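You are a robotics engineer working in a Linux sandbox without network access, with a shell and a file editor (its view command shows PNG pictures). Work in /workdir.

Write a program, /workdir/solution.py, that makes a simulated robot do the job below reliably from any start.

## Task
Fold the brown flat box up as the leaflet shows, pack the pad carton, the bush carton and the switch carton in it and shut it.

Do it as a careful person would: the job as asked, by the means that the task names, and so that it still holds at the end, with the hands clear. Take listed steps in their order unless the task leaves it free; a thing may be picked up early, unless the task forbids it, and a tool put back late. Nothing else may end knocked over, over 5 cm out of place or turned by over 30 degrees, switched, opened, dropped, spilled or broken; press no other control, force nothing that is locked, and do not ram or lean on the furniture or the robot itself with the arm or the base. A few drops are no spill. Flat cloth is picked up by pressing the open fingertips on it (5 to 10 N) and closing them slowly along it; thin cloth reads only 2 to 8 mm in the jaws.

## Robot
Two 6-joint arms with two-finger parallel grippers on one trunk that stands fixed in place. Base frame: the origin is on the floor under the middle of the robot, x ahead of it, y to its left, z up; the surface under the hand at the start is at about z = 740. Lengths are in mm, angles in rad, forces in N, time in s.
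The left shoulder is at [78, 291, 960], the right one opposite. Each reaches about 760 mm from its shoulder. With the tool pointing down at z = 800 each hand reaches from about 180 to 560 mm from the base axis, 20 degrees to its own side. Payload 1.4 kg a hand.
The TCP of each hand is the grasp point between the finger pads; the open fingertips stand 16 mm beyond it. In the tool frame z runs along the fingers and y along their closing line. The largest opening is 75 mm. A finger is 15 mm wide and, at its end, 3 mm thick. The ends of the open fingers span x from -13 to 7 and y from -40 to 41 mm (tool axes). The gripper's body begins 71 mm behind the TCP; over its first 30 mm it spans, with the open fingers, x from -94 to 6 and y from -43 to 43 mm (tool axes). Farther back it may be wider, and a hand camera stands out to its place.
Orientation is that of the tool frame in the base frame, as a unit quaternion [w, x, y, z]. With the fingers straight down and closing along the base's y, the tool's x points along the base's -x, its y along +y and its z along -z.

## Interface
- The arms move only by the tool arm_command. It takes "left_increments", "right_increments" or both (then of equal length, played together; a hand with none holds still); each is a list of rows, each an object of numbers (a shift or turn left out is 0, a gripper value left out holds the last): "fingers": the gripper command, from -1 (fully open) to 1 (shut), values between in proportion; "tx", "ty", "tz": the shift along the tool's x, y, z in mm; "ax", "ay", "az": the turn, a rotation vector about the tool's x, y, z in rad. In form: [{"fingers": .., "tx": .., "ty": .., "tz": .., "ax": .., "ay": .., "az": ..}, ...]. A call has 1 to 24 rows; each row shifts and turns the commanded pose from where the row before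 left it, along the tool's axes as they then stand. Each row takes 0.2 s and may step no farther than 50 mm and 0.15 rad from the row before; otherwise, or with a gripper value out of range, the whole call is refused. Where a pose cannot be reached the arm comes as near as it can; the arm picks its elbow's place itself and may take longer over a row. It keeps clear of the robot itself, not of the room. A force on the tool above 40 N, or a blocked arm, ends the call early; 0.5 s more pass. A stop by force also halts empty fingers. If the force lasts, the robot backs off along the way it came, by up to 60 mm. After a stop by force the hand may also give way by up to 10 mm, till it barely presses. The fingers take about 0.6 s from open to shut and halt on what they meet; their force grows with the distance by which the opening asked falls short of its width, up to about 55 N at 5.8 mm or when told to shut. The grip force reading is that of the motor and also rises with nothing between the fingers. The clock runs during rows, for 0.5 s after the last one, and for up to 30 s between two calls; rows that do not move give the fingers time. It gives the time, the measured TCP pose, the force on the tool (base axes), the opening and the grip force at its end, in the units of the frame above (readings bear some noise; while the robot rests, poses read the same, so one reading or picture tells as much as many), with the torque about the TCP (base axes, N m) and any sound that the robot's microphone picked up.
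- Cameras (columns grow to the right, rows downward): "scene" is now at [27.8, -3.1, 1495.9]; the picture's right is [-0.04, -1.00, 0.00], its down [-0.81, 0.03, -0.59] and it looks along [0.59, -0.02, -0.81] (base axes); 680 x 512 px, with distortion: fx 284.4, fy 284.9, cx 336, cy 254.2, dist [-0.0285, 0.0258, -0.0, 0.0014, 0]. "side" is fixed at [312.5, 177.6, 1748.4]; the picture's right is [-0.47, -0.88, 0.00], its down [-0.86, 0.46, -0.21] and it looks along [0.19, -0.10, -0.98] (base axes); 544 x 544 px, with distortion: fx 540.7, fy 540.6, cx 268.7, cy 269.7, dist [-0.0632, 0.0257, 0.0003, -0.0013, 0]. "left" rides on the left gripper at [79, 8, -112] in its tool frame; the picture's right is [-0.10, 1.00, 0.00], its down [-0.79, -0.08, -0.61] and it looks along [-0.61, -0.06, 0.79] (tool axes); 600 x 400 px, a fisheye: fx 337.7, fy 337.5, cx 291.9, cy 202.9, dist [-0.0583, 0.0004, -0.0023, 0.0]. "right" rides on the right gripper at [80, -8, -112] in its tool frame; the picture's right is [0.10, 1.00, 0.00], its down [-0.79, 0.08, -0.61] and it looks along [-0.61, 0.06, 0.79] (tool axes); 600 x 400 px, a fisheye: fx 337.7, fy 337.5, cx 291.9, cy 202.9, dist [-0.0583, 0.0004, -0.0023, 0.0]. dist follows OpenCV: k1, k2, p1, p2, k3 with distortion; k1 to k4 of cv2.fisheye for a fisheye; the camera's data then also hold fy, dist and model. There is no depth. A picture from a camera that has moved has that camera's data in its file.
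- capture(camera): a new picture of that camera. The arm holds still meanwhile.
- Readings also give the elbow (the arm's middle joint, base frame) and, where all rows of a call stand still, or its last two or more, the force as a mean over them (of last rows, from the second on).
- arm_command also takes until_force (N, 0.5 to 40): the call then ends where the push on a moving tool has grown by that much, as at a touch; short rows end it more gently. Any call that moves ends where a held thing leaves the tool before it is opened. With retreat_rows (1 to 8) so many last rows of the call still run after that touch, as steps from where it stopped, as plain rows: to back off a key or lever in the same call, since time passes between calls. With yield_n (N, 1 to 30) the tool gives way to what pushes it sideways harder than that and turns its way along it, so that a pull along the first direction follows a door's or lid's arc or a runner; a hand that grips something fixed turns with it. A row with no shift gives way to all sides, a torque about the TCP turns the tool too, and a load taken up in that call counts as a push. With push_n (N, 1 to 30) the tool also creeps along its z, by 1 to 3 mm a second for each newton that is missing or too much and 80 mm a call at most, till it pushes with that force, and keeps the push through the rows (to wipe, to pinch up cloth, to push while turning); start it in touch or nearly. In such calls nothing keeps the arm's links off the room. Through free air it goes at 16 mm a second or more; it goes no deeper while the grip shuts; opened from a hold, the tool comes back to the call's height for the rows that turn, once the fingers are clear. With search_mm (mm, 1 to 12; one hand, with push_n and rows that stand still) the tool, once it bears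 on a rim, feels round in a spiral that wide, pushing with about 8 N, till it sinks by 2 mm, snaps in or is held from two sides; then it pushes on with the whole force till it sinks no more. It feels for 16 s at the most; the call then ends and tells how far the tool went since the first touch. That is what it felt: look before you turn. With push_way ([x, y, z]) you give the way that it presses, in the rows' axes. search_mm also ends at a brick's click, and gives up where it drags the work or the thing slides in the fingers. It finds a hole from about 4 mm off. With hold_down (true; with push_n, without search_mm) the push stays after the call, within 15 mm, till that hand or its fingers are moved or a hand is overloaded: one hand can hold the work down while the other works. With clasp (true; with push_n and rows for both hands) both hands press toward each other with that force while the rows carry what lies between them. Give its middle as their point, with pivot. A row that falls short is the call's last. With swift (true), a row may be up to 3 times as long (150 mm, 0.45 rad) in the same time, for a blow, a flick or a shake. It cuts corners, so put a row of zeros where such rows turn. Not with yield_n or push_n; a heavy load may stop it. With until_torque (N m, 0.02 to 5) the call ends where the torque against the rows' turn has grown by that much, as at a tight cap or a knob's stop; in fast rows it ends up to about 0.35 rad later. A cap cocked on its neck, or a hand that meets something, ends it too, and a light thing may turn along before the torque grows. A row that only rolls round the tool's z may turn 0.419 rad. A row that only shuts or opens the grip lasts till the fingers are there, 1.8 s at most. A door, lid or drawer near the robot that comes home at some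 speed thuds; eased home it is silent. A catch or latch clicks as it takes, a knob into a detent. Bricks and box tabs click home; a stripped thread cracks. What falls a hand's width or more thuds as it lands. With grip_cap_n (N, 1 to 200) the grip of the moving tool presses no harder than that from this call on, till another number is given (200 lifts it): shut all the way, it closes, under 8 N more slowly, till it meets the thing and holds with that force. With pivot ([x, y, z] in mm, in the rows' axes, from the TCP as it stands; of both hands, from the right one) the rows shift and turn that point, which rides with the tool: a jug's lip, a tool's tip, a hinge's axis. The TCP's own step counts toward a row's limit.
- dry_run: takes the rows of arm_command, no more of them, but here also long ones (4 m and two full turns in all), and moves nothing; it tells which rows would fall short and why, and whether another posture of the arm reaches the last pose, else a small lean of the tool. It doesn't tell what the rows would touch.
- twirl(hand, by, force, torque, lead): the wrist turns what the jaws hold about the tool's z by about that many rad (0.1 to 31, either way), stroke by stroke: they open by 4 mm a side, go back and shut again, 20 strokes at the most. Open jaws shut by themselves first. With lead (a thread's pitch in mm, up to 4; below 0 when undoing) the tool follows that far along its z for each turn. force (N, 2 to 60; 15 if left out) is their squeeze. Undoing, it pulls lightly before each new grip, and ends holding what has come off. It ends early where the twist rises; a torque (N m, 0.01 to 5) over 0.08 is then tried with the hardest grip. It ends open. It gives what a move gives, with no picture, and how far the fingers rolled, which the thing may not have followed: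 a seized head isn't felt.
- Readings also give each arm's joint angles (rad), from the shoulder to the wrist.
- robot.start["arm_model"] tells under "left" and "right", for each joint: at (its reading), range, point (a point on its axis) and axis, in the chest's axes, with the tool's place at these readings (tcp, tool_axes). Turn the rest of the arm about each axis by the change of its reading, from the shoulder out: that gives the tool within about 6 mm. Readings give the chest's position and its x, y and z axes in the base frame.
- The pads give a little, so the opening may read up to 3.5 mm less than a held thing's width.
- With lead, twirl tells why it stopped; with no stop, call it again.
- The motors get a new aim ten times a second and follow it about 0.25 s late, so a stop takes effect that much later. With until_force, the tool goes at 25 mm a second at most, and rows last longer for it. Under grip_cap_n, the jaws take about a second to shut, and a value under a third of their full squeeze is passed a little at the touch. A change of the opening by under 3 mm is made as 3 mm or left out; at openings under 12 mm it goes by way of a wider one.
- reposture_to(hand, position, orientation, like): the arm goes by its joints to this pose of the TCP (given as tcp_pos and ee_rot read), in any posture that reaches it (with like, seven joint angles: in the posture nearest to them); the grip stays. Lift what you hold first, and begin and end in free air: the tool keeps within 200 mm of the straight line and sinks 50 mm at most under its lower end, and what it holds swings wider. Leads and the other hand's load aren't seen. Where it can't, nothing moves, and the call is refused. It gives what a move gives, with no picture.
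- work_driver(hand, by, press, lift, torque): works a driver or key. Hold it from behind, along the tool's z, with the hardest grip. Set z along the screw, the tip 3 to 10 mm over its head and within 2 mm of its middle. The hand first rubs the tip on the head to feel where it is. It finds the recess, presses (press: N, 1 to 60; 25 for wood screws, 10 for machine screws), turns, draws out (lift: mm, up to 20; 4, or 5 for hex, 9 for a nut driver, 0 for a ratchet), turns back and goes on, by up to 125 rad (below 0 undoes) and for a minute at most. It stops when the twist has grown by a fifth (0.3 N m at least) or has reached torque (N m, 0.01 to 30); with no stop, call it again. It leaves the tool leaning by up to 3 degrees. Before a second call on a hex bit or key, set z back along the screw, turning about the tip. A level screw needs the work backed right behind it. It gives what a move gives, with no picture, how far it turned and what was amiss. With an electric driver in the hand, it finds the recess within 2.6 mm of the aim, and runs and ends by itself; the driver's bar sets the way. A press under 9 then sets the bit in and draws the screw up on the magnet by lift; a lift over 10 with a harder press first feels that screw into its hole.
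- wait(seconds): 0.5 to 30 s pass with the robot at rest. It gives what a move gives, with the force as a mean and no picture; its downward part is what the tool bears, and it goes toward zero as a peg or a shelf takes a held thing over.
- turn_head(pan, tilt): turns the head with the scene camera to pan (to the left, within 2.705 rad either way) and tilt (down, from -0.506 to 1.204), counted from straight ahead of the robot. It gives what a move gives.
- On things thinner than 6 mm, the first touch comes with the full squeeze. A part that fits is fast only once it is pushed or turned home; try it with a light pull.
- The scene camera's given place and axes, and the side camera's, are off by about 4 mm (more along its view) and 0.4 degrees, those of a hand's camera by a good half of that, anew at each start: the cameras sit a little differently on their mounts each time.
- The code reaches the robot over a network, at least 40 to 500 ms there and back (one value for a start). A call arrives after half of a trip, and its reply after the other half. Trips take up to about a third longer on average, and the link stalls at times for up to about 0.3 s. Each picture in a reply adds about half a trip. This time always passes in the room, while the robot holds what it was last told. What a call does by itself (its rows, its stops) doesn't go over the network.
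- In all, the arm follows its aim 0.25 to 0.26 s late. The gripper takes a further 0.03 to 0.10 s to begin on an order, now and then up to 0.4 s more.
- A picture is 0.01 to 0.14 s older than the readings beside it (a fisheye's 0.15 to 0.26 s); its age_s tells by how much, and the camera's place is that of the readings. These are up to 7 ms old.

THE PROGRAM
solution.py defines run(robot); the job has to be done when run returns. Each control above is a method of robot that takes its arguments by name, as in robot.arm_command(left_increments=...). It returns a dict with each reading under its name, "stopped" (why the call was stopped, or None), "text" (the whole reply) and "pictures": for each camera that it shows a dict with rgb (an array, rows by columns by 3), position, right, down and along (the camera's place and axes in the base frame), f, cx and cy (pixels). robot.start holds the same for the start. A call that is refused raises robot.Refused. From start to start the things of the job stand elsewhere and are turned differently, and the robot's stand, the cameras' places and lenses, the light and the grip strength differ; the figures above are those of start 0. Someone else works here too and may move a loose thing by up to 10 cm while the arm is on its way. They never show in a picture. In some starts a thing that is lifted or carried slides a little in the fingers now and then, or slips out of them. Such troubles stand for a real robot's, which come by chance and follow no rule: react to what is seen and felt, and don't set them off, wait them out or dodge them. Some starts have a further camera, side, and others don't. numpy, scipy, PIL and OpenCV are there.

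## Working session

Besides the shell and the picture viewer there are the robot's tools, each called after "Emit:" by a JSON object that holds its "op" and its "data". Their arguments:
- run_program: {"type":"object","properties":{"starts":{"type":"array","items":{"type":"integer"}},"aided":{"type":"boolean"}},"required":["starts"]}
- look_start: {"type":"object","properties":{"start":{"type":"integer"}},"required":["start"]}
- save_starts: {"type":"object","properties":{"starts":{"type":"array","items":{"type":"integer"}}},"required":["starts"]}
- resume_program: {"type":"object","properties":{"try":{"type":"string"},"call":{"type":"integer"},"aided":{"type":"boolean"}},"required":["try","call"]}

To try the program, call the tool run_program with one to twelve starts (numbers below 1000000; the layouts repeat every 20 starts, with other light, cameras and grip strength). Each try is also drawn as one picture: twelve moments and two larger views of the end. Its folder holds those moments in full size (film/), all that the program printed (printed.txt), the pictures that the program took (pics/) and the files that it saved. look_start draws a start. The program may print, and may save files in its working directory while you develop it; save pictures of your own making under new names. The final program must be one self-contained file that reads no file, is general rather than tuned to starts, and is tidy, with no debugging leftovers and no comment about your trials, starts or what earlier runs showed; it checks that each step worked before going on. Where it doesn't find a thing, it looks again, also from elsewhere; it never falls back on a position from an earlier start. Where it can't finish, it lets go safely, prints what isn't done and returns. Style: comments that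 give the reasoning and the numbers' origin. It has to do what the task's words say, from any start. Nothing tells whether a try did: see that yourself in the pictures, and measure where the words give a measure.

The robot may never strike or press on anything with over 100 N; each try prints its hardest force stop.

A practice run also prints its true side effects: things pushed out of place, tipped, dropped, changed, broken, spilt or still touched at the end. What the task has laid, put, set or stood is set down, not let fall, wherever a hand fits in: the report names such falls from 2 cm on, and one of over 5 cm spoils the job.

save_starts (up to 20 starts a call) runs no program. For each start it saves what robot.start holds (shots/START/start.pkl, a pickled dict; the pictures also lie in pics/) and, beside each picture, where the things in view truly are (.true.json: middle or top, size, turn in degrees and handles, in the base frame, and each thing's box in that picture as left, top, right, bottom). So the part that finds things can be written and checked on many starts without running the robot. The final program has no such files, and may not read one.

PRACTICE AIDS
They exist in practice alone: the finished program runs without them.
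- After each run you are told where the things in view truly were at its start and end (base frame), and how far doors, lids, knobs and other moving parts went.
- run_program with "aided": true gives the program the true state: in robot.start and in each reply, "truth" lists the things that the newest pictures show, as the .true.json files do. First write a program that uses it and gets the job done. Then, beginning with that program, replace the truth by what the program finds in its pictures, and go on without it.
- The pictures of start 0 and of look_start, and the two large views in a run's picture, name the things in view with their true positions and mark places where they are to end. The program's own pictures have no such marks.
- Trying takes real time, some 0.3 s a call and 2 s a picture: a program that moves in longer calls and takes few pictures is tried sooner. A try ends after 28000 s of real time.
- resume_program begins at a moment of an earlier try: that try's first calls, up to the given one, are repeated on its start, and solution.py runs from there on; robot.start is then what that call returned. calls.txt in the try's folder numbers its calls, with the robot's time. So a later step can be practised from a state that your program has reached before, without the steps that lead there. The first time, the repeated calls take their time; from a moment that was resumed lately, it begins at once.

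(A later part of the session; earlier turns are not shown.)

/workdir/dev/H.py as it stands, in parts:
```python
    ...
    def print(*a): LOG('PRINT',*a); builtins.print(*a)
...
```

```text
truly, at the end (base frame, mm): brown flat box middle [361.0, 2.0, 741.0], turned 180.0 degrees; pad carton middle [361.0, -1.0, 751.0], turned 89.0 degrees; brown flat box inside top [361.0, 0.0, 743.0], turned 180.0 degrees; bush carton middle [677.0, -91.0, 750.0], turned 130.0 degrees; switch carton middle [409.0, -383.0, 751.0], turned 45.0 degrees; brown flat box lid flap middle [360.0, -206.0, 871.0], turned to 68.2 degrees (shut 90.0, open 0.0); brown flat box right lid wing middle [264.0, -154.0, 822.0], turned to 91.9 degrees (shut 90.0, open 0.0); brown flat box lid middle [360.0, -166.0, 806.0], turned to 22.7 degrees (shut 90.0, open 0.0); brown flat box left lid wing middle [456.0, -155.0, 822.0], turned to 94.0 degrees (shut 90.0, open 0.0); brown flat box back wall middle [361.0, -94.0, 751.0], turned to 21.1 degrees (shut 90.0, open 0.0); brown flat box wall top middle [362.0, 70.0, 793.0], turned to 84.1 degrees (shut 90.0, open 0.0); brown flat box right back ear middle [288.0, -64.0, 766.0], turned to 93.3 degrees (shut 90.0, open 0.0); brown flat box front wall middle [362.0, 74.0, 767.0], turned to 89.5 degrees (shut 90.0, open 0.0); brown flat box inner wall middle [362.0, 66.0, 768.0], turned to 95.0 degrees (shut 90.0, open 0.0); brown flat box left back ear middle [433.0, -66.0, 766.0], turned to 91.1 degrees (shut 90.0, open 0.0); brown flat box left front ear middle [434.0, 70.0, 766.0], turned to 89.6 degrees (shut 90.0, open 0.0)
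truly, parts that move: brown flat box front wall turns from 90 (shut) to 0 (open) degrees: -0 at the start, -2.6 to 90.7 on the way, 89.5 at the end; brown flat box left side turns from 90 (shut) to 0 (open) degrees: 0 at the start, 0 to 158.1 on the way, 91.1 at the end; brown flat box left front ear turns from 90 (shut) to 0 (open) degrees: -0 at the start, -68.9 to 154.3 on the way, 89.6 at the end; brown flat box wall top turns from 90 (shut) to 0 (open) degrees: -0 at the start, -0.3 to 98.6 on the way, 84.1 at the end; brown flat box back wall turns from 90 (shut) to 0 (open) degrees: -0 at the start, -2.8 to 89.8 on the way, 21.1 at the end; brown flat box inner wall turns from 90 (shut) to 0 (open) degrees: -0 at the start, -0 to 110.3 on the way, 95 at the end; brown flat box left back ear turns from 90 (shut) to 0 (open) degrees: 0 at the start, -68.8 to 157.8 on the way, 91.1 at the end; brown flat box right side turns from 90 (shut) to 0 (open) degrees: 0 at the start, 0 to 152.9 on the way, 91.1 at the end
make room: a finger has come down on the bush carton
pack the bush carton: a finger has come down on the bush carton
pack the bush carton: the bush carton does not lie in the box
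pack the bush carton: a finger has come down on the bush carton
pack the bush carton: the bush carton does not lie in the box
pack the bush carton: a finger has come down on the bush carton
pack the bush carton: the bush carton does not lie in the box
pack the bush carton: a finger has come down on the bush carton
pack the bush carton: the bush carton does not lie in the box
pack the bush carton: a finger has come down on the bush carton
pack the bush carton: the bush carton does not lie in the box
pack the bush carton: a finger has come down on the bush carton
pack the bush carton: the bush carton does not lie in the box
Not done: pack the bush carton, pack the switch carton, shut the lid

start 1016: the program ran to its end; ended at 1278 s after 541 calls; force stops 0; side effects: none; picture: runs/116_start1016/film.png
truly, at the start (base frame, mm): brown flat box middle [334.0, 114.0, 741.0], turned 157.0 degrees; pad carton middle [342.0, 449.0, 748.0], turned 66.0 degrees; brown flat box inside top [333.0, 113.0, 743.0], turned 157.0 degrees; bush carton middle [304.0, -281.0, 750.0], turned 62.0 degrees; switch carton middle [577.0, -292.0, 751.0], turned -164.0 degrees; brown flat box wall top middle [383.0, 230.0, 741.0], turned to -0.0 degrees (shut 90.0, open 0.0); brown flat box front wall middle [372.0, 204.0, 741.0], turned to -0.0 degrees (shut 90.0, open 0.0); brown flat box inner wall middle [395.0, 256.0, 741.0], turned to -0.0 degrees (shut 90.0, open 0.0); brown flat box left lid wing middle [365.0, -108.0, 741.0], turned to 0.0 degrees (shut 90.0, open 0.0); brown flat box lid middle [259.0, -59.0, 741.0], turned to -0.0 degrees (shut 90.0, open 0.0); brown flat box back wall middle [295.0, 25.0, 741.0], turned to -0.0 degrees (shut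 90.0, open 0.0); brown flat box left back ear middle [412.0, -25.0, 741.0], turned to 0.0 degrees (shut 90.0, open 0.0); brown flat box right front ear middle [255.0, 254.0, 741.0], turned to -0.0 degrees (shut 90.0, open 0.0); brown flat box lid flap middle [225.0, -140.0, 741.0], turned to 0.0 degrees (shut 90.0, open 0.0); brown flat box left front ear middle [489.0, 154.0, 741.0], turned to -0.0 degrees (shut 90.0, open 0.0); brown flat box right side middle [217.0, 165.0, 741.0], turned to 0.0 degrees (shut 90.0, open 0.0)
truly, at the end (base frame, mm): brown flat box middle [365.0, -2.0, 741.0], turned 180.0 degrees; pad carton middle [365.0, -1.0, 751.0], turned -91.0 degrees; brown flat box inside top [365.0, -3.0, 743.0], turned 180.0 degrees; bush carton middle [424.0, -1.0, 753.0], turned -90.0 degrees; switch carton middle [305.0, -1.0, 754.0], turned -90.0 degrees; brown flat box wall top middle [365.0, 67.0, 793.0], turned to 82.9 degrees (shut 90.0, open 0.0); brown flat box right front ear middle [293.0, 67.0, 767.0], turned to 89.6 degrees (shut 90.0, open 0.0); brown flat box front wall middle [365.0, 70.0, 767.0], turned to 89.5 degrees (shut 90.0, open 0.0); brown flat box inner wall middle [365.0, 63.0, 768.0], turned to 96.2 degrees (shut 90.0, open 0.0); brown flat box right back ear middle [292.0, -69.0, 767.0], turned to 91.6 degrees (shut 90.0, open 0.0); brown flat box lid flap middle [365.0, 59.0, 770.0], turned to 87.0 degrees (shut 90.0, open 0.0); brown flat box back wall middle [365.0, -74.0, 767.0], turned to 87.8 degrees (shut 90.0, open 0.0); brown flat box left front ear middle [438.0, 67.0, 767.0], turned to 89.6 degrees (shut 90.0, open 0.0); brown flat box left back ear middle [438.0, -70.0, 767.0], turned to 89.8 degrees (shut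 90.0, open 0.0)
truly, parts that move: brown flat box wall top turns from 90 (shut) to 0 (open) degrees: -0 at the start, -0.2 to 98 on the way, 82.9 at the end; brown flat box front wall turns from 90 (shut) to 0 (open) degrees: -0 at the start, -1.6 to 90.7 on the way, 89.5 at the end; brown flat box inner wall turns from 90 (shut) to 0 (open) degrees: -0 at the start, -0 to 110.2 on the way, 96.2 at the end; brown flat box left lid wing turns from 90 (shut) to 0 (open) degrees: 0 at the start, -1.3 to 156 on the way, 93.1 at the end; brown flat box lid turns from 90 (shut) to 0 (open) degrees: -0 at the start, -1.6 to 92.8 on the way, 92.8 at the end; brown flat box back wall turns from 90 (shut) to 0 (open) degrees: -0 at the start, -1.2 to 90.5 on the way, 87.8 at the end; brown flat box left back ear turns from 90 (shut) to 0 (open) degrees: 0 at the start, -27.9 to 152.3 on the way, 89.8 at the end; brown flat box right front ear turns from 90 (shut) to 0 (open) degrees: -0 at the start, -28.9 to 166.2 on the way, 89.6 at the end
The box is folded, packed and shut.

start 1017: the program ran to its end; ended at 1179 s after 510 calls; force stops 0; side effects: none; picture: runs/116_start1017/film.png
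truly, at the start (base frame, mm): brown flat box middle [281.0, 56.0, 741.0], turned -171.0 degrees; pad carton middle [383.0, 301.0, 748.0], turned -157.0 degrees; brown flat box inside top [281.0, 54.0, 743.0], turned -171.0 degrees; bush carton middle [359.0, -429.0, 750.0], turned -148.0 degrees; switch carton middle [453.0, -268.0, 751.0], turned 19.0 degrees; brown flat box left side middle [406.0, 77.0, 741.0], turned to 0.0 degrees (shut 90.0, open 0.0); brown flat box front wall middle [265.0, 152.0, 741.0], turned to -0.0 degrees (shut 90.0, open 0.0); brown flat box left front ear middle [390.0, 173.0, 741.0], turned to -0.0 degrees (shut 90.0, open 0.0); brown flat box wall top middle [260.0, 180.0, 741.0], turned to -0.0 degrees (shut 90.0, open 0.0); brown flat box inner wall middle [255.0, 208.0, 741.0], turned to -0.0 degrees (shut 90.0, open 0.0); brown flat box back wall middle [297.0, -40.0, 741.0], turned to -0.0 degrees (shut 90.0, open 0.0); brown flat box left back ear middle [422.0, -19.0, 741.0], turned to 0.0 degrees (shut 90.0, open 0.0); brown flat box right side middle [155.0, 35.0, 741.0], turned to 0.0 degrees (shut 90.0, open 0.0); brown flat box right front ear middle [139.0, 131.0, 741.0], turned to -0.0 degrees (shut 90.0, open 0.0); brown flat box lid middle [312.0, -131.0, 741.0], turned to -0.0 degrees (shut 90.0, open 0.0); brown flat box lid flap middle [326.0, -217.0, 741.0], turned to 0.0 degrees (shut 90.0, open 0.0)
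truly, at the end (base frame, mm): brown flat box middle [367.0, 5.0, 741.0], turned -180.0 degrees; pad carton middle [369.0, 2.0, 751.0], turned 91.0 degrees; brown flat box inside top [367.0, 3.0, 743.0], turned -180.0 degrees; bush carton middle [427.0, 8.0, 753.0], turned -89.0 degrees; switch carton middle [311.0, 4.0, 754.0], turned 91.0 degrees; brown flat box wall top middle [367.0, 73.0, 793.0], turned to 82.9 degrees (shut 90.0, open 0.0); brown flat box right front ear middle [295.0, 73.0, 767.0], turned to 89.6 degrees (shut 90.0, open 0.0); brown flat box front wall middle [367.0, 77.0, 767.0], turned to 89.5 degrees (shut 90.0, open 0.0); brown flat box right back ear middle [295.0, -64.0, 767.0], turned to 90.2 degrees (shut 90.0, open 0.0); brown flat box inner wall middle [367.0, 70.0, 768.0], turned to 96.3 degrees (shut 90.0, open 0.0); brown flat box back wall middle [368.0, -68.0, 767.0], turned to 87.6 degrees (shut 90.0, open 0.0); brown flat box lid flap middle [367.0, 65.0, 769.0], turned to 86.5 degrees (shut 90.0, open 0.0); brown flat box left front ear middle [438.0, 74.0, 766.0], turned to 89.6 degrees (shut 90.0, open 0.0); brown flat box left back ear middle [440.0, -62.0, 766.0], turned to 90.5 degrees (shut 90.0, open 0.0)
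truly, parts that move: brown flat box left side turns from 90 (shut) to 0 (open) degrees: 0 at the start, 0 to 160.1 on the way, 91.4 at the end; brown flat box front wall turns from 90 (shut) to 0 (open) degrees: -0 at the start, -9.7 to 90.7 on the way, 89.5 at the end; brown flat box left front ear turns from 90 (shut) to 0 (open) degrees: -0 at the start, -75.9 to 158.6 on the way, 89.6 at the end; brown flat box wall top turns from 90 (shut) to 0 (open) degrees: -0 at the start, -0.2 to 98.7 on the way, 82.9 at the end; brown flat box inner wall turns from 90 (shut) to 0 (open) degrees: -0 at the start, -0 to 112.3 on the way, 96.3 at the end; brown flat box back wall turns from 90 (shut) to 0 (open) degrees: -0 at the start, -10.6 to 90.5 on the way, 87.6 at the end; brown flat box left back ear turns from 90 (shut) to 0 (open) degrees: 0 at the start, -75.9 to 158 on the way, 90.5 at the end; brown flat box right side turns from 90 (shut) to 0 (open) degrees: 0 at the start, 0 to 147.3 on the way, 90.4 at the end
The box is folded, packed and shut.

start 1018: the program ran to its end; ended at 1160 s after 539 calls; force stops 0; side effects: none; picture: runs/116_start1018/film.png
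truly, at the start (base frame, mm): brown flat box middle [399.0, -122.0, 741.0], turned -163.0 degrees; pad carton middle [372.0, 364.0, 748.0], turned 118.0 degrees; brown flat box inside top [399.0, -123.0, 743.0], turned -163.0 degrees; bush carton middle [519.0, -498.0, 750.0], turned -134.0 degrees; switch carton middle [660.0, -454.0, 751.0], turned 147.0 degrees; brown flat box right lid wing middle [344.0, -340.0, 741.0], turned to 0.0 degrees (shut 90.0, open 0.0); brown flat box inner wall middle [354.0, 26.0, 741.0], turned to -0.0 degrees (shut 90.0, open 0.0); brown flat box wall top middle [362.0, -1.0, 741.0], turned to -0.0 degrees (shut 90.0, open 0.0); brown flat box right front ear middle [249.0, -66.0, 741.0], turned to -0.0 degrees (shut 90.0, open 0.0); brown flat box front wall middle [370.0, -29.0, 741.0], turned to -0.0 degrees (shut 90.0, open 0.0); brown flat box right back ear middle [306.0, -251.0, 741.0], turned to 0.0 degrees (shut 90.0, open 0.0); brown flat box lid middle [454.0, -303.0, 741.0], turned to 0.0 degrees (shut 90.0, open 0.0); brown flat box lid flap middle [480.0, -386.0, 741.0], turned to 0.0 degrees (shut 90.0, open 0.0); brown flat box back wall middle [427.0, -215.0, 741.0], turned to -0.0 degrees (shut 90.0, open 0.0); brown flat box right side middle [277.0, -159.0, 741.0], turned to 0.0 degrees (shut 90.0, open 0.0); brown flat box left front ear middle [492.0, 9.0, 741.0], turned to -0.0 degrees (shut 90.0, open 0.0)
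truly, at the end (base frame, mm): brown flat box middle [374.0, 6.0, 741.0], turned -180.0 degrees; pad carton middle [374.0, 3.0, 751.0], turned 90.0 degrees; brown flat box inside top [374.0, 4.0, 743.0], turned -180.0 degrees; bush carton middle [432.0, 4.0, 753.0], turned 90.0 degrees; switch carton middle [316.0, 6.0, 754.0], turned -90.0 degrees; brown flat box wall top middle [373.0, 75.0, 793.0], turned to 81.1 degrees (shut 90.0, open 0.0); brown flat box right front ear middle [301.0, 74.0, 767.0], turned to 89.6 degrees (shut 90.0, open 0.0); brown flat box front wall middle [373.0, 78.0, 767.0], turned to 89.5 degrees (shut 90.0, open 0.0); brown flat box inner wall middle [373.0, 71.0, 768.0], turned to 98.0 degrees (shut 90.0, open 0.0); brown flat box lid flap middle [373.0, 66.0, 768.0], turned to 86.2 degrees (shut 90.0, open 0.0); brown flat box right back ear middle [301.0, -62.0, 767.0], turned to 90.2 degrees (shut 90.0, open 0.0); brown flat box back wall middle [374.0, -66.0, 767.0], turned to 87.7 degrees (shut 90.0, open 0.0); brown flat box left front ear middle [446.0, 75.0, 767.0], turned to 89.6 degrees (shut 90.0, open 0.0); brown flat box left back ear middle [447.0, -62.0, 767.0], turned to 89.5 degrees (shut 90.0, open 0.0)
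truly, parts that move: brown flat box right lid wing turns from 90 (shut) to 0 (open) degrees: 0 at the start, 0 to 157.1 on the way, 93 at the end; brown flat box inner wall turns from 90 (shut) to 0 (open) degrees: -0 at the start, -0 to 111.2 on the way, 98 at the end; brown flat box wall top turns from 90 (shut) to 0 (open) degrees: -0 at the start, -0.3 to 98.3 on the way, 81.1 at the end; brown flat box right front ear turns from 90 (shut) to 0 (open) degrees: -0 at the start, -32.4 to 166.1 on the way, 89.6 at the end; brown flat box front wall turns from 90 (shut) to 0 (open) degrees: -0 at the start, -9.3 to 90.6 on the way, 89.5 at the end; brown flat box right back ear turns from 90 (shut) to 0 (open) degrees: 0 at the start, -32.4 to 158.4 on the way, 90.2 at the end; brown flat box lid turns from 90 (shut) to 0 (open) degrees: 0 at the start, -1.8 to 93.5 on the way, 93.5 at the end; brown flat box lid flap turns from 90 (shut) to 0 (open) degrees: 0 at the start, -20.4 to 123.3 on the way, 86.2 at the end
The box is folded, packed and shut.

start 1019: the program ran to its end; ended at 1129 s after 551 calls; force stops 0; side effects: none; picture: runs/116_start1019/film.png
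truly, at the start (base frame, mm): brown flat box middle [362.0, 166.0, 741.0], turned 152.0 degrees; pad carton middle [419.0, 461.0, 748.0], turned -111.0 degrees; brown flat box inside top [361.0, 165.0, 743.0], turned 152.0 degrees; bush carton middle [380.0, -187.0, 750.0], turned 165.0 degrees; switch carton middle [464.0, -70.0, 751.0], turned -70.0 degrees; brown flat box right front ear middle [296.0, 312.0, 741.0], turned to -0.0 degrees (shut 90.0, open 0.0); brown flat box lid middle [273.0, -1.0, 741.0], turned to -0.0 degrees (shut 90.0, open 0.0); brown flat box lid flap middle [232.0, -78.0, 741.0], turned to 0.0 degrees (shut 90.0, open 0.0); brown flat box right side middle [250.0, 226.0, 741.0], turned to 0.0 degrees (shut 90.0, open 0.0); brown flat box front wall middle [408.0, 252.0, 741.0], turned to -0.0 degrees (shut 90.0, open 0.0); brown flat box wall top middle [421.0, 277.0, 741.0], turned to -0.0 degrees (shut 90.0, open 0.0); brown flat box left lid wing middle [374.0, -58.0, 741.0], turned to 0.0 degrees (shut 90.0, open 0.0); brown flat box inner wall middle [435.0, 302.0, 741.0], turned to -0.0 degrees (shut 90.0, open 0.0); brown flat box back wall middle [316.0, 80.0, 741.0], turned to -0.0 degrees (shut 90.0, open 0.0); brown flat box right lid wing middle [169.0, 51.0, 741.0], turned to 0.0 degrees (shut 90.0, open 0.0); brown flat box left back ear middle [429.0, 21.0, 741.0], turned to 0.0 degrees (shut 90.0, open 0.0)
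truly, at the end (base frame, mm): brown flat box middle [371.0, 0.0, 741.0], turned -180.0 degrees; pad carton middle [369.0, -5.0, 751.0], turned 90.0 degrees; brown flat box inside top [371.0, -2.0, 743.0], turned -180.0 degrees; switch carton middle [312.0, 1.0, 754.0], turned 91.0 degrees; brown flat box wall top middle [371.0, 69.0, 793.0], turned to 81.5 degrees (shut 90.0, open 0.0); brown flat box right front ear middle [299.0, 68.0, 767.0], turned to 89.6 degrees (shut 90.0, open 0.0); brown flat box right back ear middle [299.0, -69.0, 767.0], turned to 89.8 degrees (shut 90.0, open 0.0); brown flat box front wall middle [371.0, 72.0, 767.0], turned to 89.5 degrees (shut 90.0, open 0.0); brown flat box back wall middle [372.0, -73.0, 767.0], turned to 87.6 degrees (shut 90.0, open 0.0); brown flat box inner wall middle [371.0, 65.0, 768.0], turned to 97.6 degrees (shut 90.0, open 0.0); brown flat box lid flap middle [371.0, 60.0, 769.0], turned to 86.5 degrees (shut 90.0, open 0.0); brown flat box left front ear middle [442.0, 69.0, 766.0], turned to 89.6 degrees (shut 90.0, open 0.0); brown flat box left back ear middle [444.0, -68.0, 766.0], turned to 90.0 degrees (shut 90.0, open 0.0)
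truly, parts that move: brown flat box right front ear turns from 90 (shut) to 0 (open) degrees: -0 at the start, -32.4 to 165.4 on the way, 89.6 at the end; brown flat box lid turns from 90 (shut) to 0 (open) degrees: -0 at the start, -1.4 to 93.2 on the way, 93.2 at the end; brown flat box lid flap turns from 90 (shut) to 0 (open) degrees: 0 at the start, -20.2 to 123.5 on the way, 86.5 at the end; brown flat box right side turns from 90 (shut) to 0 (open) degrees: 0 at the start, 0 to 147.8 on the way, 90.2 at the end; brown flat box front wall turns from 90 (shut) to 0 (open) degrees: -0 at the start, -8.9 to 90.6 on the way, 89.5 at the end; brown flat box wall top turns from 90 (shut) to 0 (open) degrees: -0 at the start, -0.2 to 98.6 on the way, 81.5 at the end; brown flat box left lid wing turns from 90 (shut) to 0 (open) degrees: 0 at the start, 0 to 158.6 on the way, 91.9 at the end; brown flat box inner wall turns from 90 (shut) to 0 (open) degrees: -0 at the start, -0 to 119.7 on the way, 97.6 at the end
The box is folded, packed and shut.

start 1026: the program ran to its end; ended at 1313 s after 579 calls; force stops 0; side effects: none; picture: runs/116_start1026/film.png
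truly, at the start (base frame, mm): brown flat box middle [304.0, -101.0, 741.0], turned 169.0 degrees; pad carton middle [392.0, 236.0, 748.0], turned -143.0 degrees; brown flat box inside top [304.0, -103.0, 743.0], turned 169.0 degrees; bush carton middle [342.0, -546.0, 750.0], turned 17.0 degrees; switch carton middle [469.0, -445.0, 751.0], turned 177.0 degrees; brown flat box front wall middle [323.0, -6.0, 741.0], turned to -0.0 degrees (shut 90.0, open 0.0); brown flat box wall top middle [329.0, 22.0, 741.0], turned to -0.0 degrees (shut 90.0, open 0.0); brown flat box inner wall middle [334.0, 50.0, 741.0], turned to -0.0 degrees (shut 90.0, open 0.0); brown flat box right front ear middle [198.0, 19.0, 741.0], turned to -0.0 degrees (shut 90.0, open 0.0); brown flat box right side middle [179.0, -76.0, 741.0], turned to 0.0 degrees (shut 90.0, open 0.0); brown flat box left front ear middle [448.0, -31.0, 741.0], turned to -0.0 degrees (shut 90.0, open 0.0); brown flat box back wall middle [285.0, -197.0, 741.0], turned to -0.0 degrees (shut 90.0, open 0.0); brown flat box left side middle [429.0, -126.0, 741.0], turned to 0.0 degrees (shut 90.0, open 0.0); brown flat box right back ear middle [160.0, -171.0, 741.0], turned to 0.0 degrees (shut 90.0, open 0.0); brown flat box lid flap middle [250.0, -373.0, 741.0], turned to 0.0 degrees (shut 90.0, open 0.0); brown flat box left back ear middle [410.0, -221.0, 741.0], turned to 0.0 degrees (shut 90.0, open 0.0)
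truly, at the end (base frame, mm): brown flat box middle [373.0, 0.0, 741.0], turned 179.0 degrees; pad carton middle [374.0, -3.0, 751.0], turned 87.0 degrees; brown flat box inside top [373.0, -2.0, 743.0], turned 179.0 degrees; bush carton middle [433.0, -4.0, 753.0], turned -91.0 degrees; switch carton middle [315.0, -1.0, 754.0], turned -91.0 degrees; brown flat box wall top middle [374.0, 68.0, 793.0], turned to 80.9 degrees (shut 90.0, open 0.0); brown flat box right front ear middle [302.0, 69.0, 767.0], turned to 89.6 degrees (shut 90.0, open 0.0); brown flat box front wall middle [375.0, 72.0, 767.0], turned to 89.5 degrees (shut 90.0, open 0.0); brown flat box right back ear middle [299.0, -67.0, 767.0], turned to 89.8 degrees (shut 90.0, open 0.0); brown flat box back wall middle [372.0, -73.0, 767.0], turned to 87.6 degrees (shut 90.0, open 0.0); brown flat box inner wall middle [374.0, 65.0, 769.0], turned to 98.2 degrees (shut 90.0, open 0.0); brown flat box lid flap middle [374.0, 60.0, 769.0], turned to 86.2 degrees (shut 90.0, open 0.0); brown flat box left front ear middle [447.0, 67.0, 767.0], turned to 89.6 degrees (shut 90.0, open 0.0); brown flat box left back ear middle [445.0, -70.0, 767.0], turned to 89.6 degrees (shut 90.0, open 0.0)
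truly, parts that move: brown flat box front wall turns from 90 (shut) to 0 (open) degrees: -0 at the start, -8.9 to 90.6 on the way, 89.5 at the end; brown flat box wall top turns from 90 (shut) to 0 (open) degrees: -0 at the start, -0.3 to 98.5 on the way, 80.9 at the end; brown flat box inner wall turns from 90 (shut) to 0 (open) degrees: -0 at the start, -0 to 110.7 on the way, 98.2 at the end; brown flat box right front ear turns from 90 (shut) to 0 (open) degrees: -0 at the start, -30.9 to 164.2 on the way, 89.6 at the end; brown flat box right side turns from 90 (shut) to 0 (open) degrees: 0 at the start, 0 to 147.5 on the way, 89.7 at the end; brown flat box left front ear turns from 90 (shut) to 0 (open) degrees: -0 at the start, -70.8 to 144 on the way, 89.6 at the end; brown flat box back wall turns from 90 (shut) to 0 (open) degrees: -0 at the start, -1.8 to 90.5 on the way, 87.6 at the end; brown flat box left side turns from 90 (shut) to 0 (open) degrees: 0 at the start, 0 to 158.6 on the way, 90.1 at the end
fold up the far side: stopped in row 8 (left hand): the arm was blocked (hand on something outside); the commanded pose is now the measured one
fold up the far side: ('side', -1) stands at 1 degrees
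The box is folded, packed and shut.

start 1020: the program ran to its end; ended at 1201 s after 592 calls; force stops 1, the hardest at 40 N; side effects: none; picture: runs/116_start1020/film.png
truly, at the start (base frame, mm): brown flat box middle [474.0, 96.0, 741.0], turned 164.0 degrees; pad carton middle [552.0, 339.0, 748.0], turned -108.0 degrees; brown flat box inside top [473.0, 95.0, 743.0], turned 164.0 degrees; bush carton middle [488.0, -307.0, 750.0], turned 61.0 degrees; switch carton middle [596.0, -232.0, 751.0], turned -68.0 degrees; brown flat box right side middle [351.0, 131.0, 741.0], turned to 0.0 degrees (shut 90.0, open 0.0); brown flat box right back ear middle [325.0, 38.0, 741.0], turned to 0.0 degrees (shut 90.0, open 0.0); brown flat box right front ear middle [378.0, 225.0, 741.0], turned to -0.0 degrees (shut 90.0, open 0.0); brown flat box right lid wing middle [309.0, -57.0, 741.0], turned to 0.0 degrees (shut 90.0, open 0.0); brown flat box back wall middle [447.0, 3.0, 741.0], turned to -0.0 degrees (shut 90.0, open 0.0); brown flat box front wall middle [500.0, 190.0, 741.0], turned to -0.0 degrees (shut 90.0, open 0.0); brown flat box wall top middle [508.0, 218.0, 741.0], turned to -0.0 degrees (shut 90.0, open 0.0); brown flat box lid middle [422.0, -86.0, 741.0], turned to -0.0 degrees (shut 90.0, open 0.0); brown flat box inner wall middle [516.0, 245.0, 741.0], turned to -0.0 degrees (shut 90.0, open 0.0); brown flat box left side middle [596.0, 61.0, 741.0], turned to 0.0 degrees (shut 90.0, open 0.0); brown flat box left back ear middle [569.0, -32.0, 741.0], turned to 0.0 degrees (shut 90.0, open 0.0)
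truly, at the end (base frame, mm): brown flat box middle [400.0, 2.0, 741.0], turned 180.0 degrees; pad carton middle [397.0, -2.0, 751.0], turned -91.0 degrees; brown flat box inside top [400.0, 0.0, 743.0], turned 180.0 degrees; bush carton middle [456.0, -4.0, 753.0], turned -90.0 degrees; switch carton middle [342.0, 1.0, 754.0], turned 90.0 degrees; brown flat box wall top middle [400.0, 70.0, 793.0], turned to 84.8 degrees (shut 90.0, open 0.0); brown flat box right front ear middle [329.0, 70.0, 766.0], turned to 89.6 degrees (shut 90.0, open 0.0); brown flat box right back ear middle [327.0, -65.0, 766.0], turned to 91.9 degrees (shut 90.0, open 0.0); brown flat box front wall middle [400.0, 74.0, 767.0], turned to 89.5 degrees (shut 90.0, open 0.0); brown flat box back wall middle [400.0, -71.0, 767.0], turned to 87.8 degrees (shut 90.0, open 0.0); brown flat box inner wall middle [400.0, 66.0, 768.0], turned to 94.4 degrees (shut 90.0, open 0.0); brown flat box lid flap middle [400.0, 62.0, 769.0], turned to 86.4 degrees (shut 90.0, open 0.0); brown flat box left front ear middle [473.0, 70.0, 767.0], turned to 89.6 degrees (shut 90.0, open 0.0); brown flat box left back ear middle [473.0, -67.0, 767.0], turned to 90.7 degrees (shut 90.0, open 0.0)
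truly, parts that move: brown flat box right side turns from 90 (shut) to 0 (open) degrees: 0 at the start, 0 to 155.5 on the way, 91.2 at the end; brown flat box right back ear turns from 90 (shut) to 0 (open) degrees: 0 at the start, -60.6 to 165.6 on the way, 91.9 at the end; brown flat box right front ear turns from 90 (shut) to 0 (open) degrees: -0 at the start, -60.6 to 164.7 on the way, 89.6 at the end; brown flat box right lid wing turns from 90 (shut) to 0 (open) degrees: 0 at the start, 0 to 157.3 on the way, 90.6 at the end; brown flat box back wall turns from 90 (shut) to 0 (open) degrees: -0 at the start, -11.9 to 90.5 on the way, 87.8 at the end; brown flat box front wall turns from 90 (shut) to 0 (open) degrees: -0 at the start, -1.8 to 90.6 on the way, 89.5 at the end; brown flat box wall top turns from 90 (shut) to 0 (open) degrees: -0 at the start, -0.2 to 98.5 on the way, 84.8 at the end; brown flat box lid turns from 90 (shut) to 0 (open) degrees: -0 at the start, -2 to 93.4 on the way, 93.4 at the end
fold in the front ears: stopped in row 13 (right hand): the force on the tool passed its limit at 40 N (the readings are from after the stop); the commanded pose is now the measured one
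fold in the front ears: ('ear', 1, -1) stands at 74 degrees
The box is folded, packed and shut.
```

```bash
cd /workdir; cp -r src /tmp/src_116; ls runs/116_start1015/pics | grep png | tr '\n' ' ' | cut -c1-420; echo; ls runs/116_start1015/pics | grep png | tail -12 | tr '\n' ' '; python - <<'E'
import cv2,numpy as np,glob
f=sorted(glob.glob('runs/116_start1015/pics/*.png'))
R=[x for x in f if 'right' in x]; S=[x for x in f if 'scene' in x]
print(R[8:11],R[-1],S[4:8])
sc=[cv2.resize(cv2.imread(x)[100:367,200:600],(600,400)) for x in (S[4],S[-1])]
cv2.imwrite('/tmp/m.png',np.vstack([np.hstack(sc),np.hstack([cv2.imread(R[8]),cv2.imread(R[-1])])]))
E
```

```text
000_left.png 000_right.png 000_scene.png 000_side.png 006_scene.png 007_scene.png 010_left.png 014_left.png 018_left.png 021_left.png 026_left.png 030_left.png 033_left.png 036_scene.png 037_scene.png 041_right.png 045_right.png 049_right.png 053_right.png 058_right.png 062_right.png 066_right.png 068_scene.png 069_scene.png 071_scene.png 073_scene.png 078_right.png 082_right.png 090_scene.png 092_scene.png 094_scene

589_right.png 595_scene.png 600_scene.png 601_scene.png 603_scene.png 607_right.png 614_scene.png 619_scene.png 620_scene.png 622_scene.png 626_right.png 633_scene.png ['runs/116_start1015/pics/078_right.png', 'runs/116_start1015/pics/082_right.png', 'runs/116_start1015/pics/097_right.png'] runs/116_start1015/pics/626_right.png ['runs/116_start1015/pics/037_scene.png', 'runs/116_start1015/pics/068_scene.png', 'runs/116_start1015/pics/069_scene.png', 'runs/116_start1015/pics/071_scene.png']
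```

View /tmp/m.png

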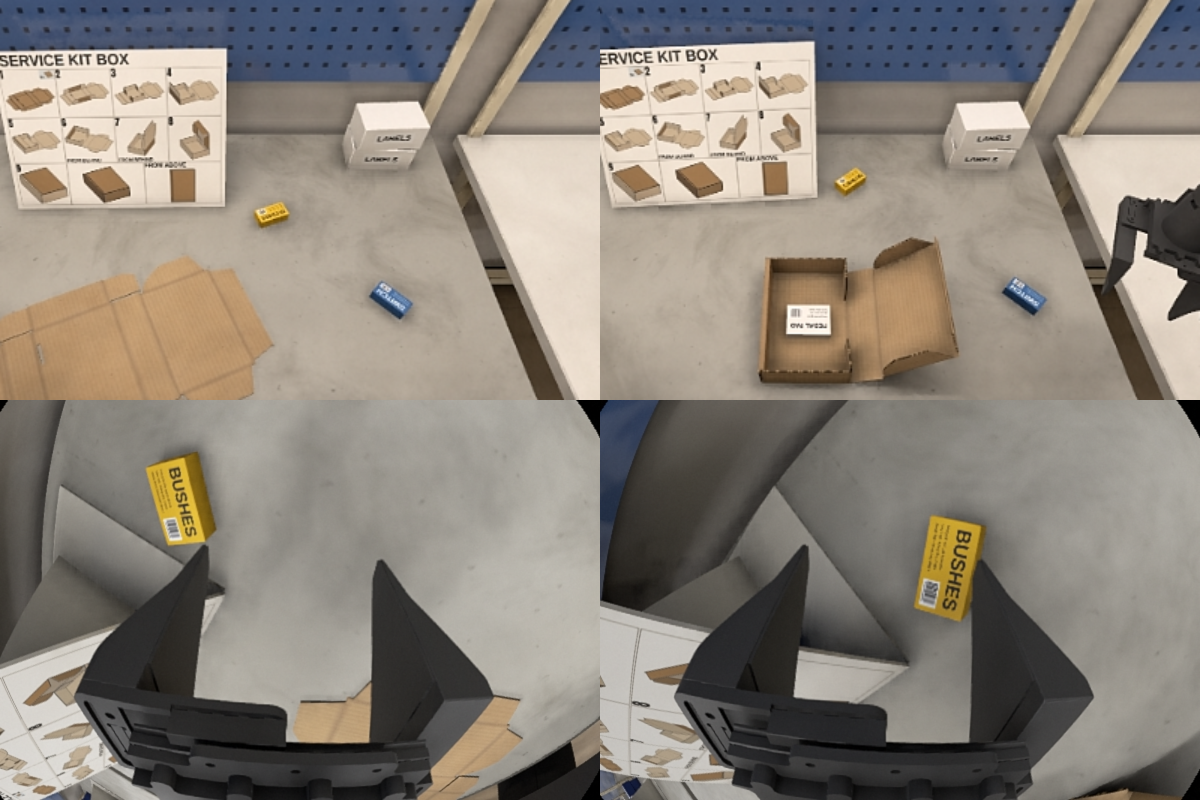

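```bash
cd /workdir
sed -n 1,104p src/f_find.py; grep -n "def ld\|def lp\|def " dev/ts.py
```

```text
# ---------------------------------------------------------------- finding things on the bench

class View:
    """A picture laid onto a level plane, in colours relative to the bench's own.

    Row i, column j shows the place corner + step * (i, j).
    """

    def __init__(self, picture, height, corner=(60.0, -720.0), shape=(180, 360), step=4.0):
        self.eye, self.height, self.corner, self.step = picture.position, height, vec(*corner), step
        self.places = self.corner + step * np.moveaxis(np.indices(shape), 0, -1)
        pixels = picture.project(np.dstack([self.places, np.full(shape, height)])).astype("f4")
        rgb = cv2.remap(picture.rgb, pixels, None, cv2.INTER_LINEAR).astype("f4")
        # Of the bright part of the view, the bench is the widest stretch and less brown than card.
        light, brown = rgb.mean(-1), (rgb[..., 0] - rgb[..., 2]) / (rgb.sum(-1) + 10)
        bright = light >= 0.65 * np.percentile(light, 90)
        rgb /= np.median(rgb[bright & (brown < np.percentile(brown[bright], 20) + 0.04)], 0) + 0.1
        self.light = rgb.mean(-1)
        self.red, self.green, self.blue = np.moveaxis(rgb, -1, 0) / (rgb.sum(-1) + 0.05)
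        brown = self.red - self.blue
        self.card = (brown > 0.08) & (brown < 0.35) & (self.light > 0.5)
        self.bench = (np.abs(brown) < 0.05) & (self.light > 0.6)

    def cells(self, points):
        """Where points of the room appear, as OpenCV's column and row in sixteenths."""
        rays = points - self.eye
        places = self.eye[:2] + rays[:, :2] * (self.height - self.eye[2]) / rays[:, 2:]
        return ((places - self.corner)[:, ::-1] / self.step * 16).round().astype("i4")

    def mask(self, solids):
        mask = np.zeros(self.light.shape, "u1")
        for corners in solids:
            cv2.fillConvexPoly(mask, cv2.convexHull(self.cells(corners)), 1, shift=4)
        return mask

    def match(self, evidence, solids, band):
        """The shift at which solids cover most evidence and a band of mm around them least."""
        mask = self.mask(solids)
        around = cv2.dilate(mask, np.ones((1 + 2 * int(band / self.step),) * 2))
        column, row, width, height = cv2.boundingRect(around)
        template = (2.0 * mask - around)[row:row + height, column:column + width].astype("f4")
        evidence = np.pad(evidence, ((height // 2,) * 2, (width // 2,) * 2)).astype("f4")
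        score = cv2.matchTemplate(evidence, template, cv2.TM_CCORR) / np.abs(template).sum()
        best = np.unravel_index(score.argmax(), score.shape)
        return score[best], (vec(*best) - (row + height // 2, column + width // 2)) * self.step


def find_box(picture, angles, yaws):
    """The share that matches, and the place and turn, of the box folded to these angles."""
    view = View(picture, TABLE + CARD)
    # Steep card is dark but as brown as any. The cartons in the box leave holes in it.
    card = binary_fill_holes((view.red - view.blue > 0.08) & (view.light > 0.15))
    evidence = card * 1.0 - (view.bench & ~card)

    def match(middle, yaw):
        score, shift = view.match(evidence, Shape(np.r_[middle, yaw, angles]).panels(), 16)
        return (score, *(middle + shift), yaw)

    # Raised panels look different from place to place, so they are drawn again where they were found.
    _, *place, best = max(match(view.places.mean((0, 1)), yaw) for yaw in yaws)
    return max(match(vec(*place), best + turn * DEG) for turn in (-4, -2, 0, 2, 4))


def find_bench_edge(picture):
    """The x from which on the bench is seen. The robot's own table hides any edge nearer than 190."""
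    view = View(picture, TABLE)
    top = cv2.morphologyEx((view.bench | view.card).astype("u1"), cv2.MORPH_OPEN, np.ones((15, 1)))
    ahead = np.abs(view.places[0, :, 1]) < 450
    return float(np.median(view.places[top.argmax(0), 0, 0][ahead]))


# Length, width and height, measured in rectified pictures like the blank.
CARTONS = {"pad": (74, 54, 17), "bush": (60, 32, 20), "switch": (64, 30, 22)}


def carton_evidence(view, name):
    """From 1 where the view has this carton's colour to -1 where it has another; 0 on black."""
    if name == "bush":
        # Yellow comes to 0.18, card to 0.04, and card in the box's shade to 0.11.
        level = view.green - view.blue - np.abs(view.red - view.green) / 2
        level = level - np.interp(view.light, (0.4, 0.7), (0.16, 0.09))
    elif name == "switch":
        level = view.blue - view.red - 0.07
    else:
        # White is told from the grey bench by the light nearby, as shade falls on both alike.
        window = (1 + 2 * int(70 / view.step),) * 2
        weight = (view.bench & (view.light < 1.12)) + 1e-3 * (view.light > 0.6) + 1e-6
        nearby = np.clip(cv2.blur(view.light * weight, window) / cv2.blur(weight, window), 0.5, 1.08)
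        level = np.minimum(view.light / nearby - 1.1, 0.11 - np.abs(view.red - view.blue))
    black = (level < 0) & (view.light < 0.45) & (view.red - view.blue < 0.12)
    evidence = (np.clip(level / 0.04, -1, 1) * ~black).astype("f4")
    # A patch longer than any carton is the leaflet or an arm. Print leaves gaps of up to 14 mm.
    _, labels, boxes, _ = cv2.connectedComponentsWithStats((evidence > 0.3).astype("u1"))
    evidence[(boxes[labels, 2:4].max(-1) * view.step > 125) & (labels > 0)] = -1
    return cv2.morphologyEx(evidence, cv2.MORPH_CLOSE, np.ones((1 + 2 * int(7 / view.step),) * 2))


def find_carton(picture, name, near=None, floor=TABLE):
    """A carton's place and turn, anywhere on the bench or within 130 mm of near; else None."""
    size = vec(*CARTONS[name])
    window = ((110.0, -680.0), (220, 454), 3.0) if near is None else (near[:2] - 130, (174, 174), 1.5)
    view = View(picture, floor + size[2], *window)
    evidence = carton_evidence(view, name)
    # The white carton's shaded sides are as grey as the bench, so only its top counts.
3:def load(f):
8:def draw(p,sh):
```

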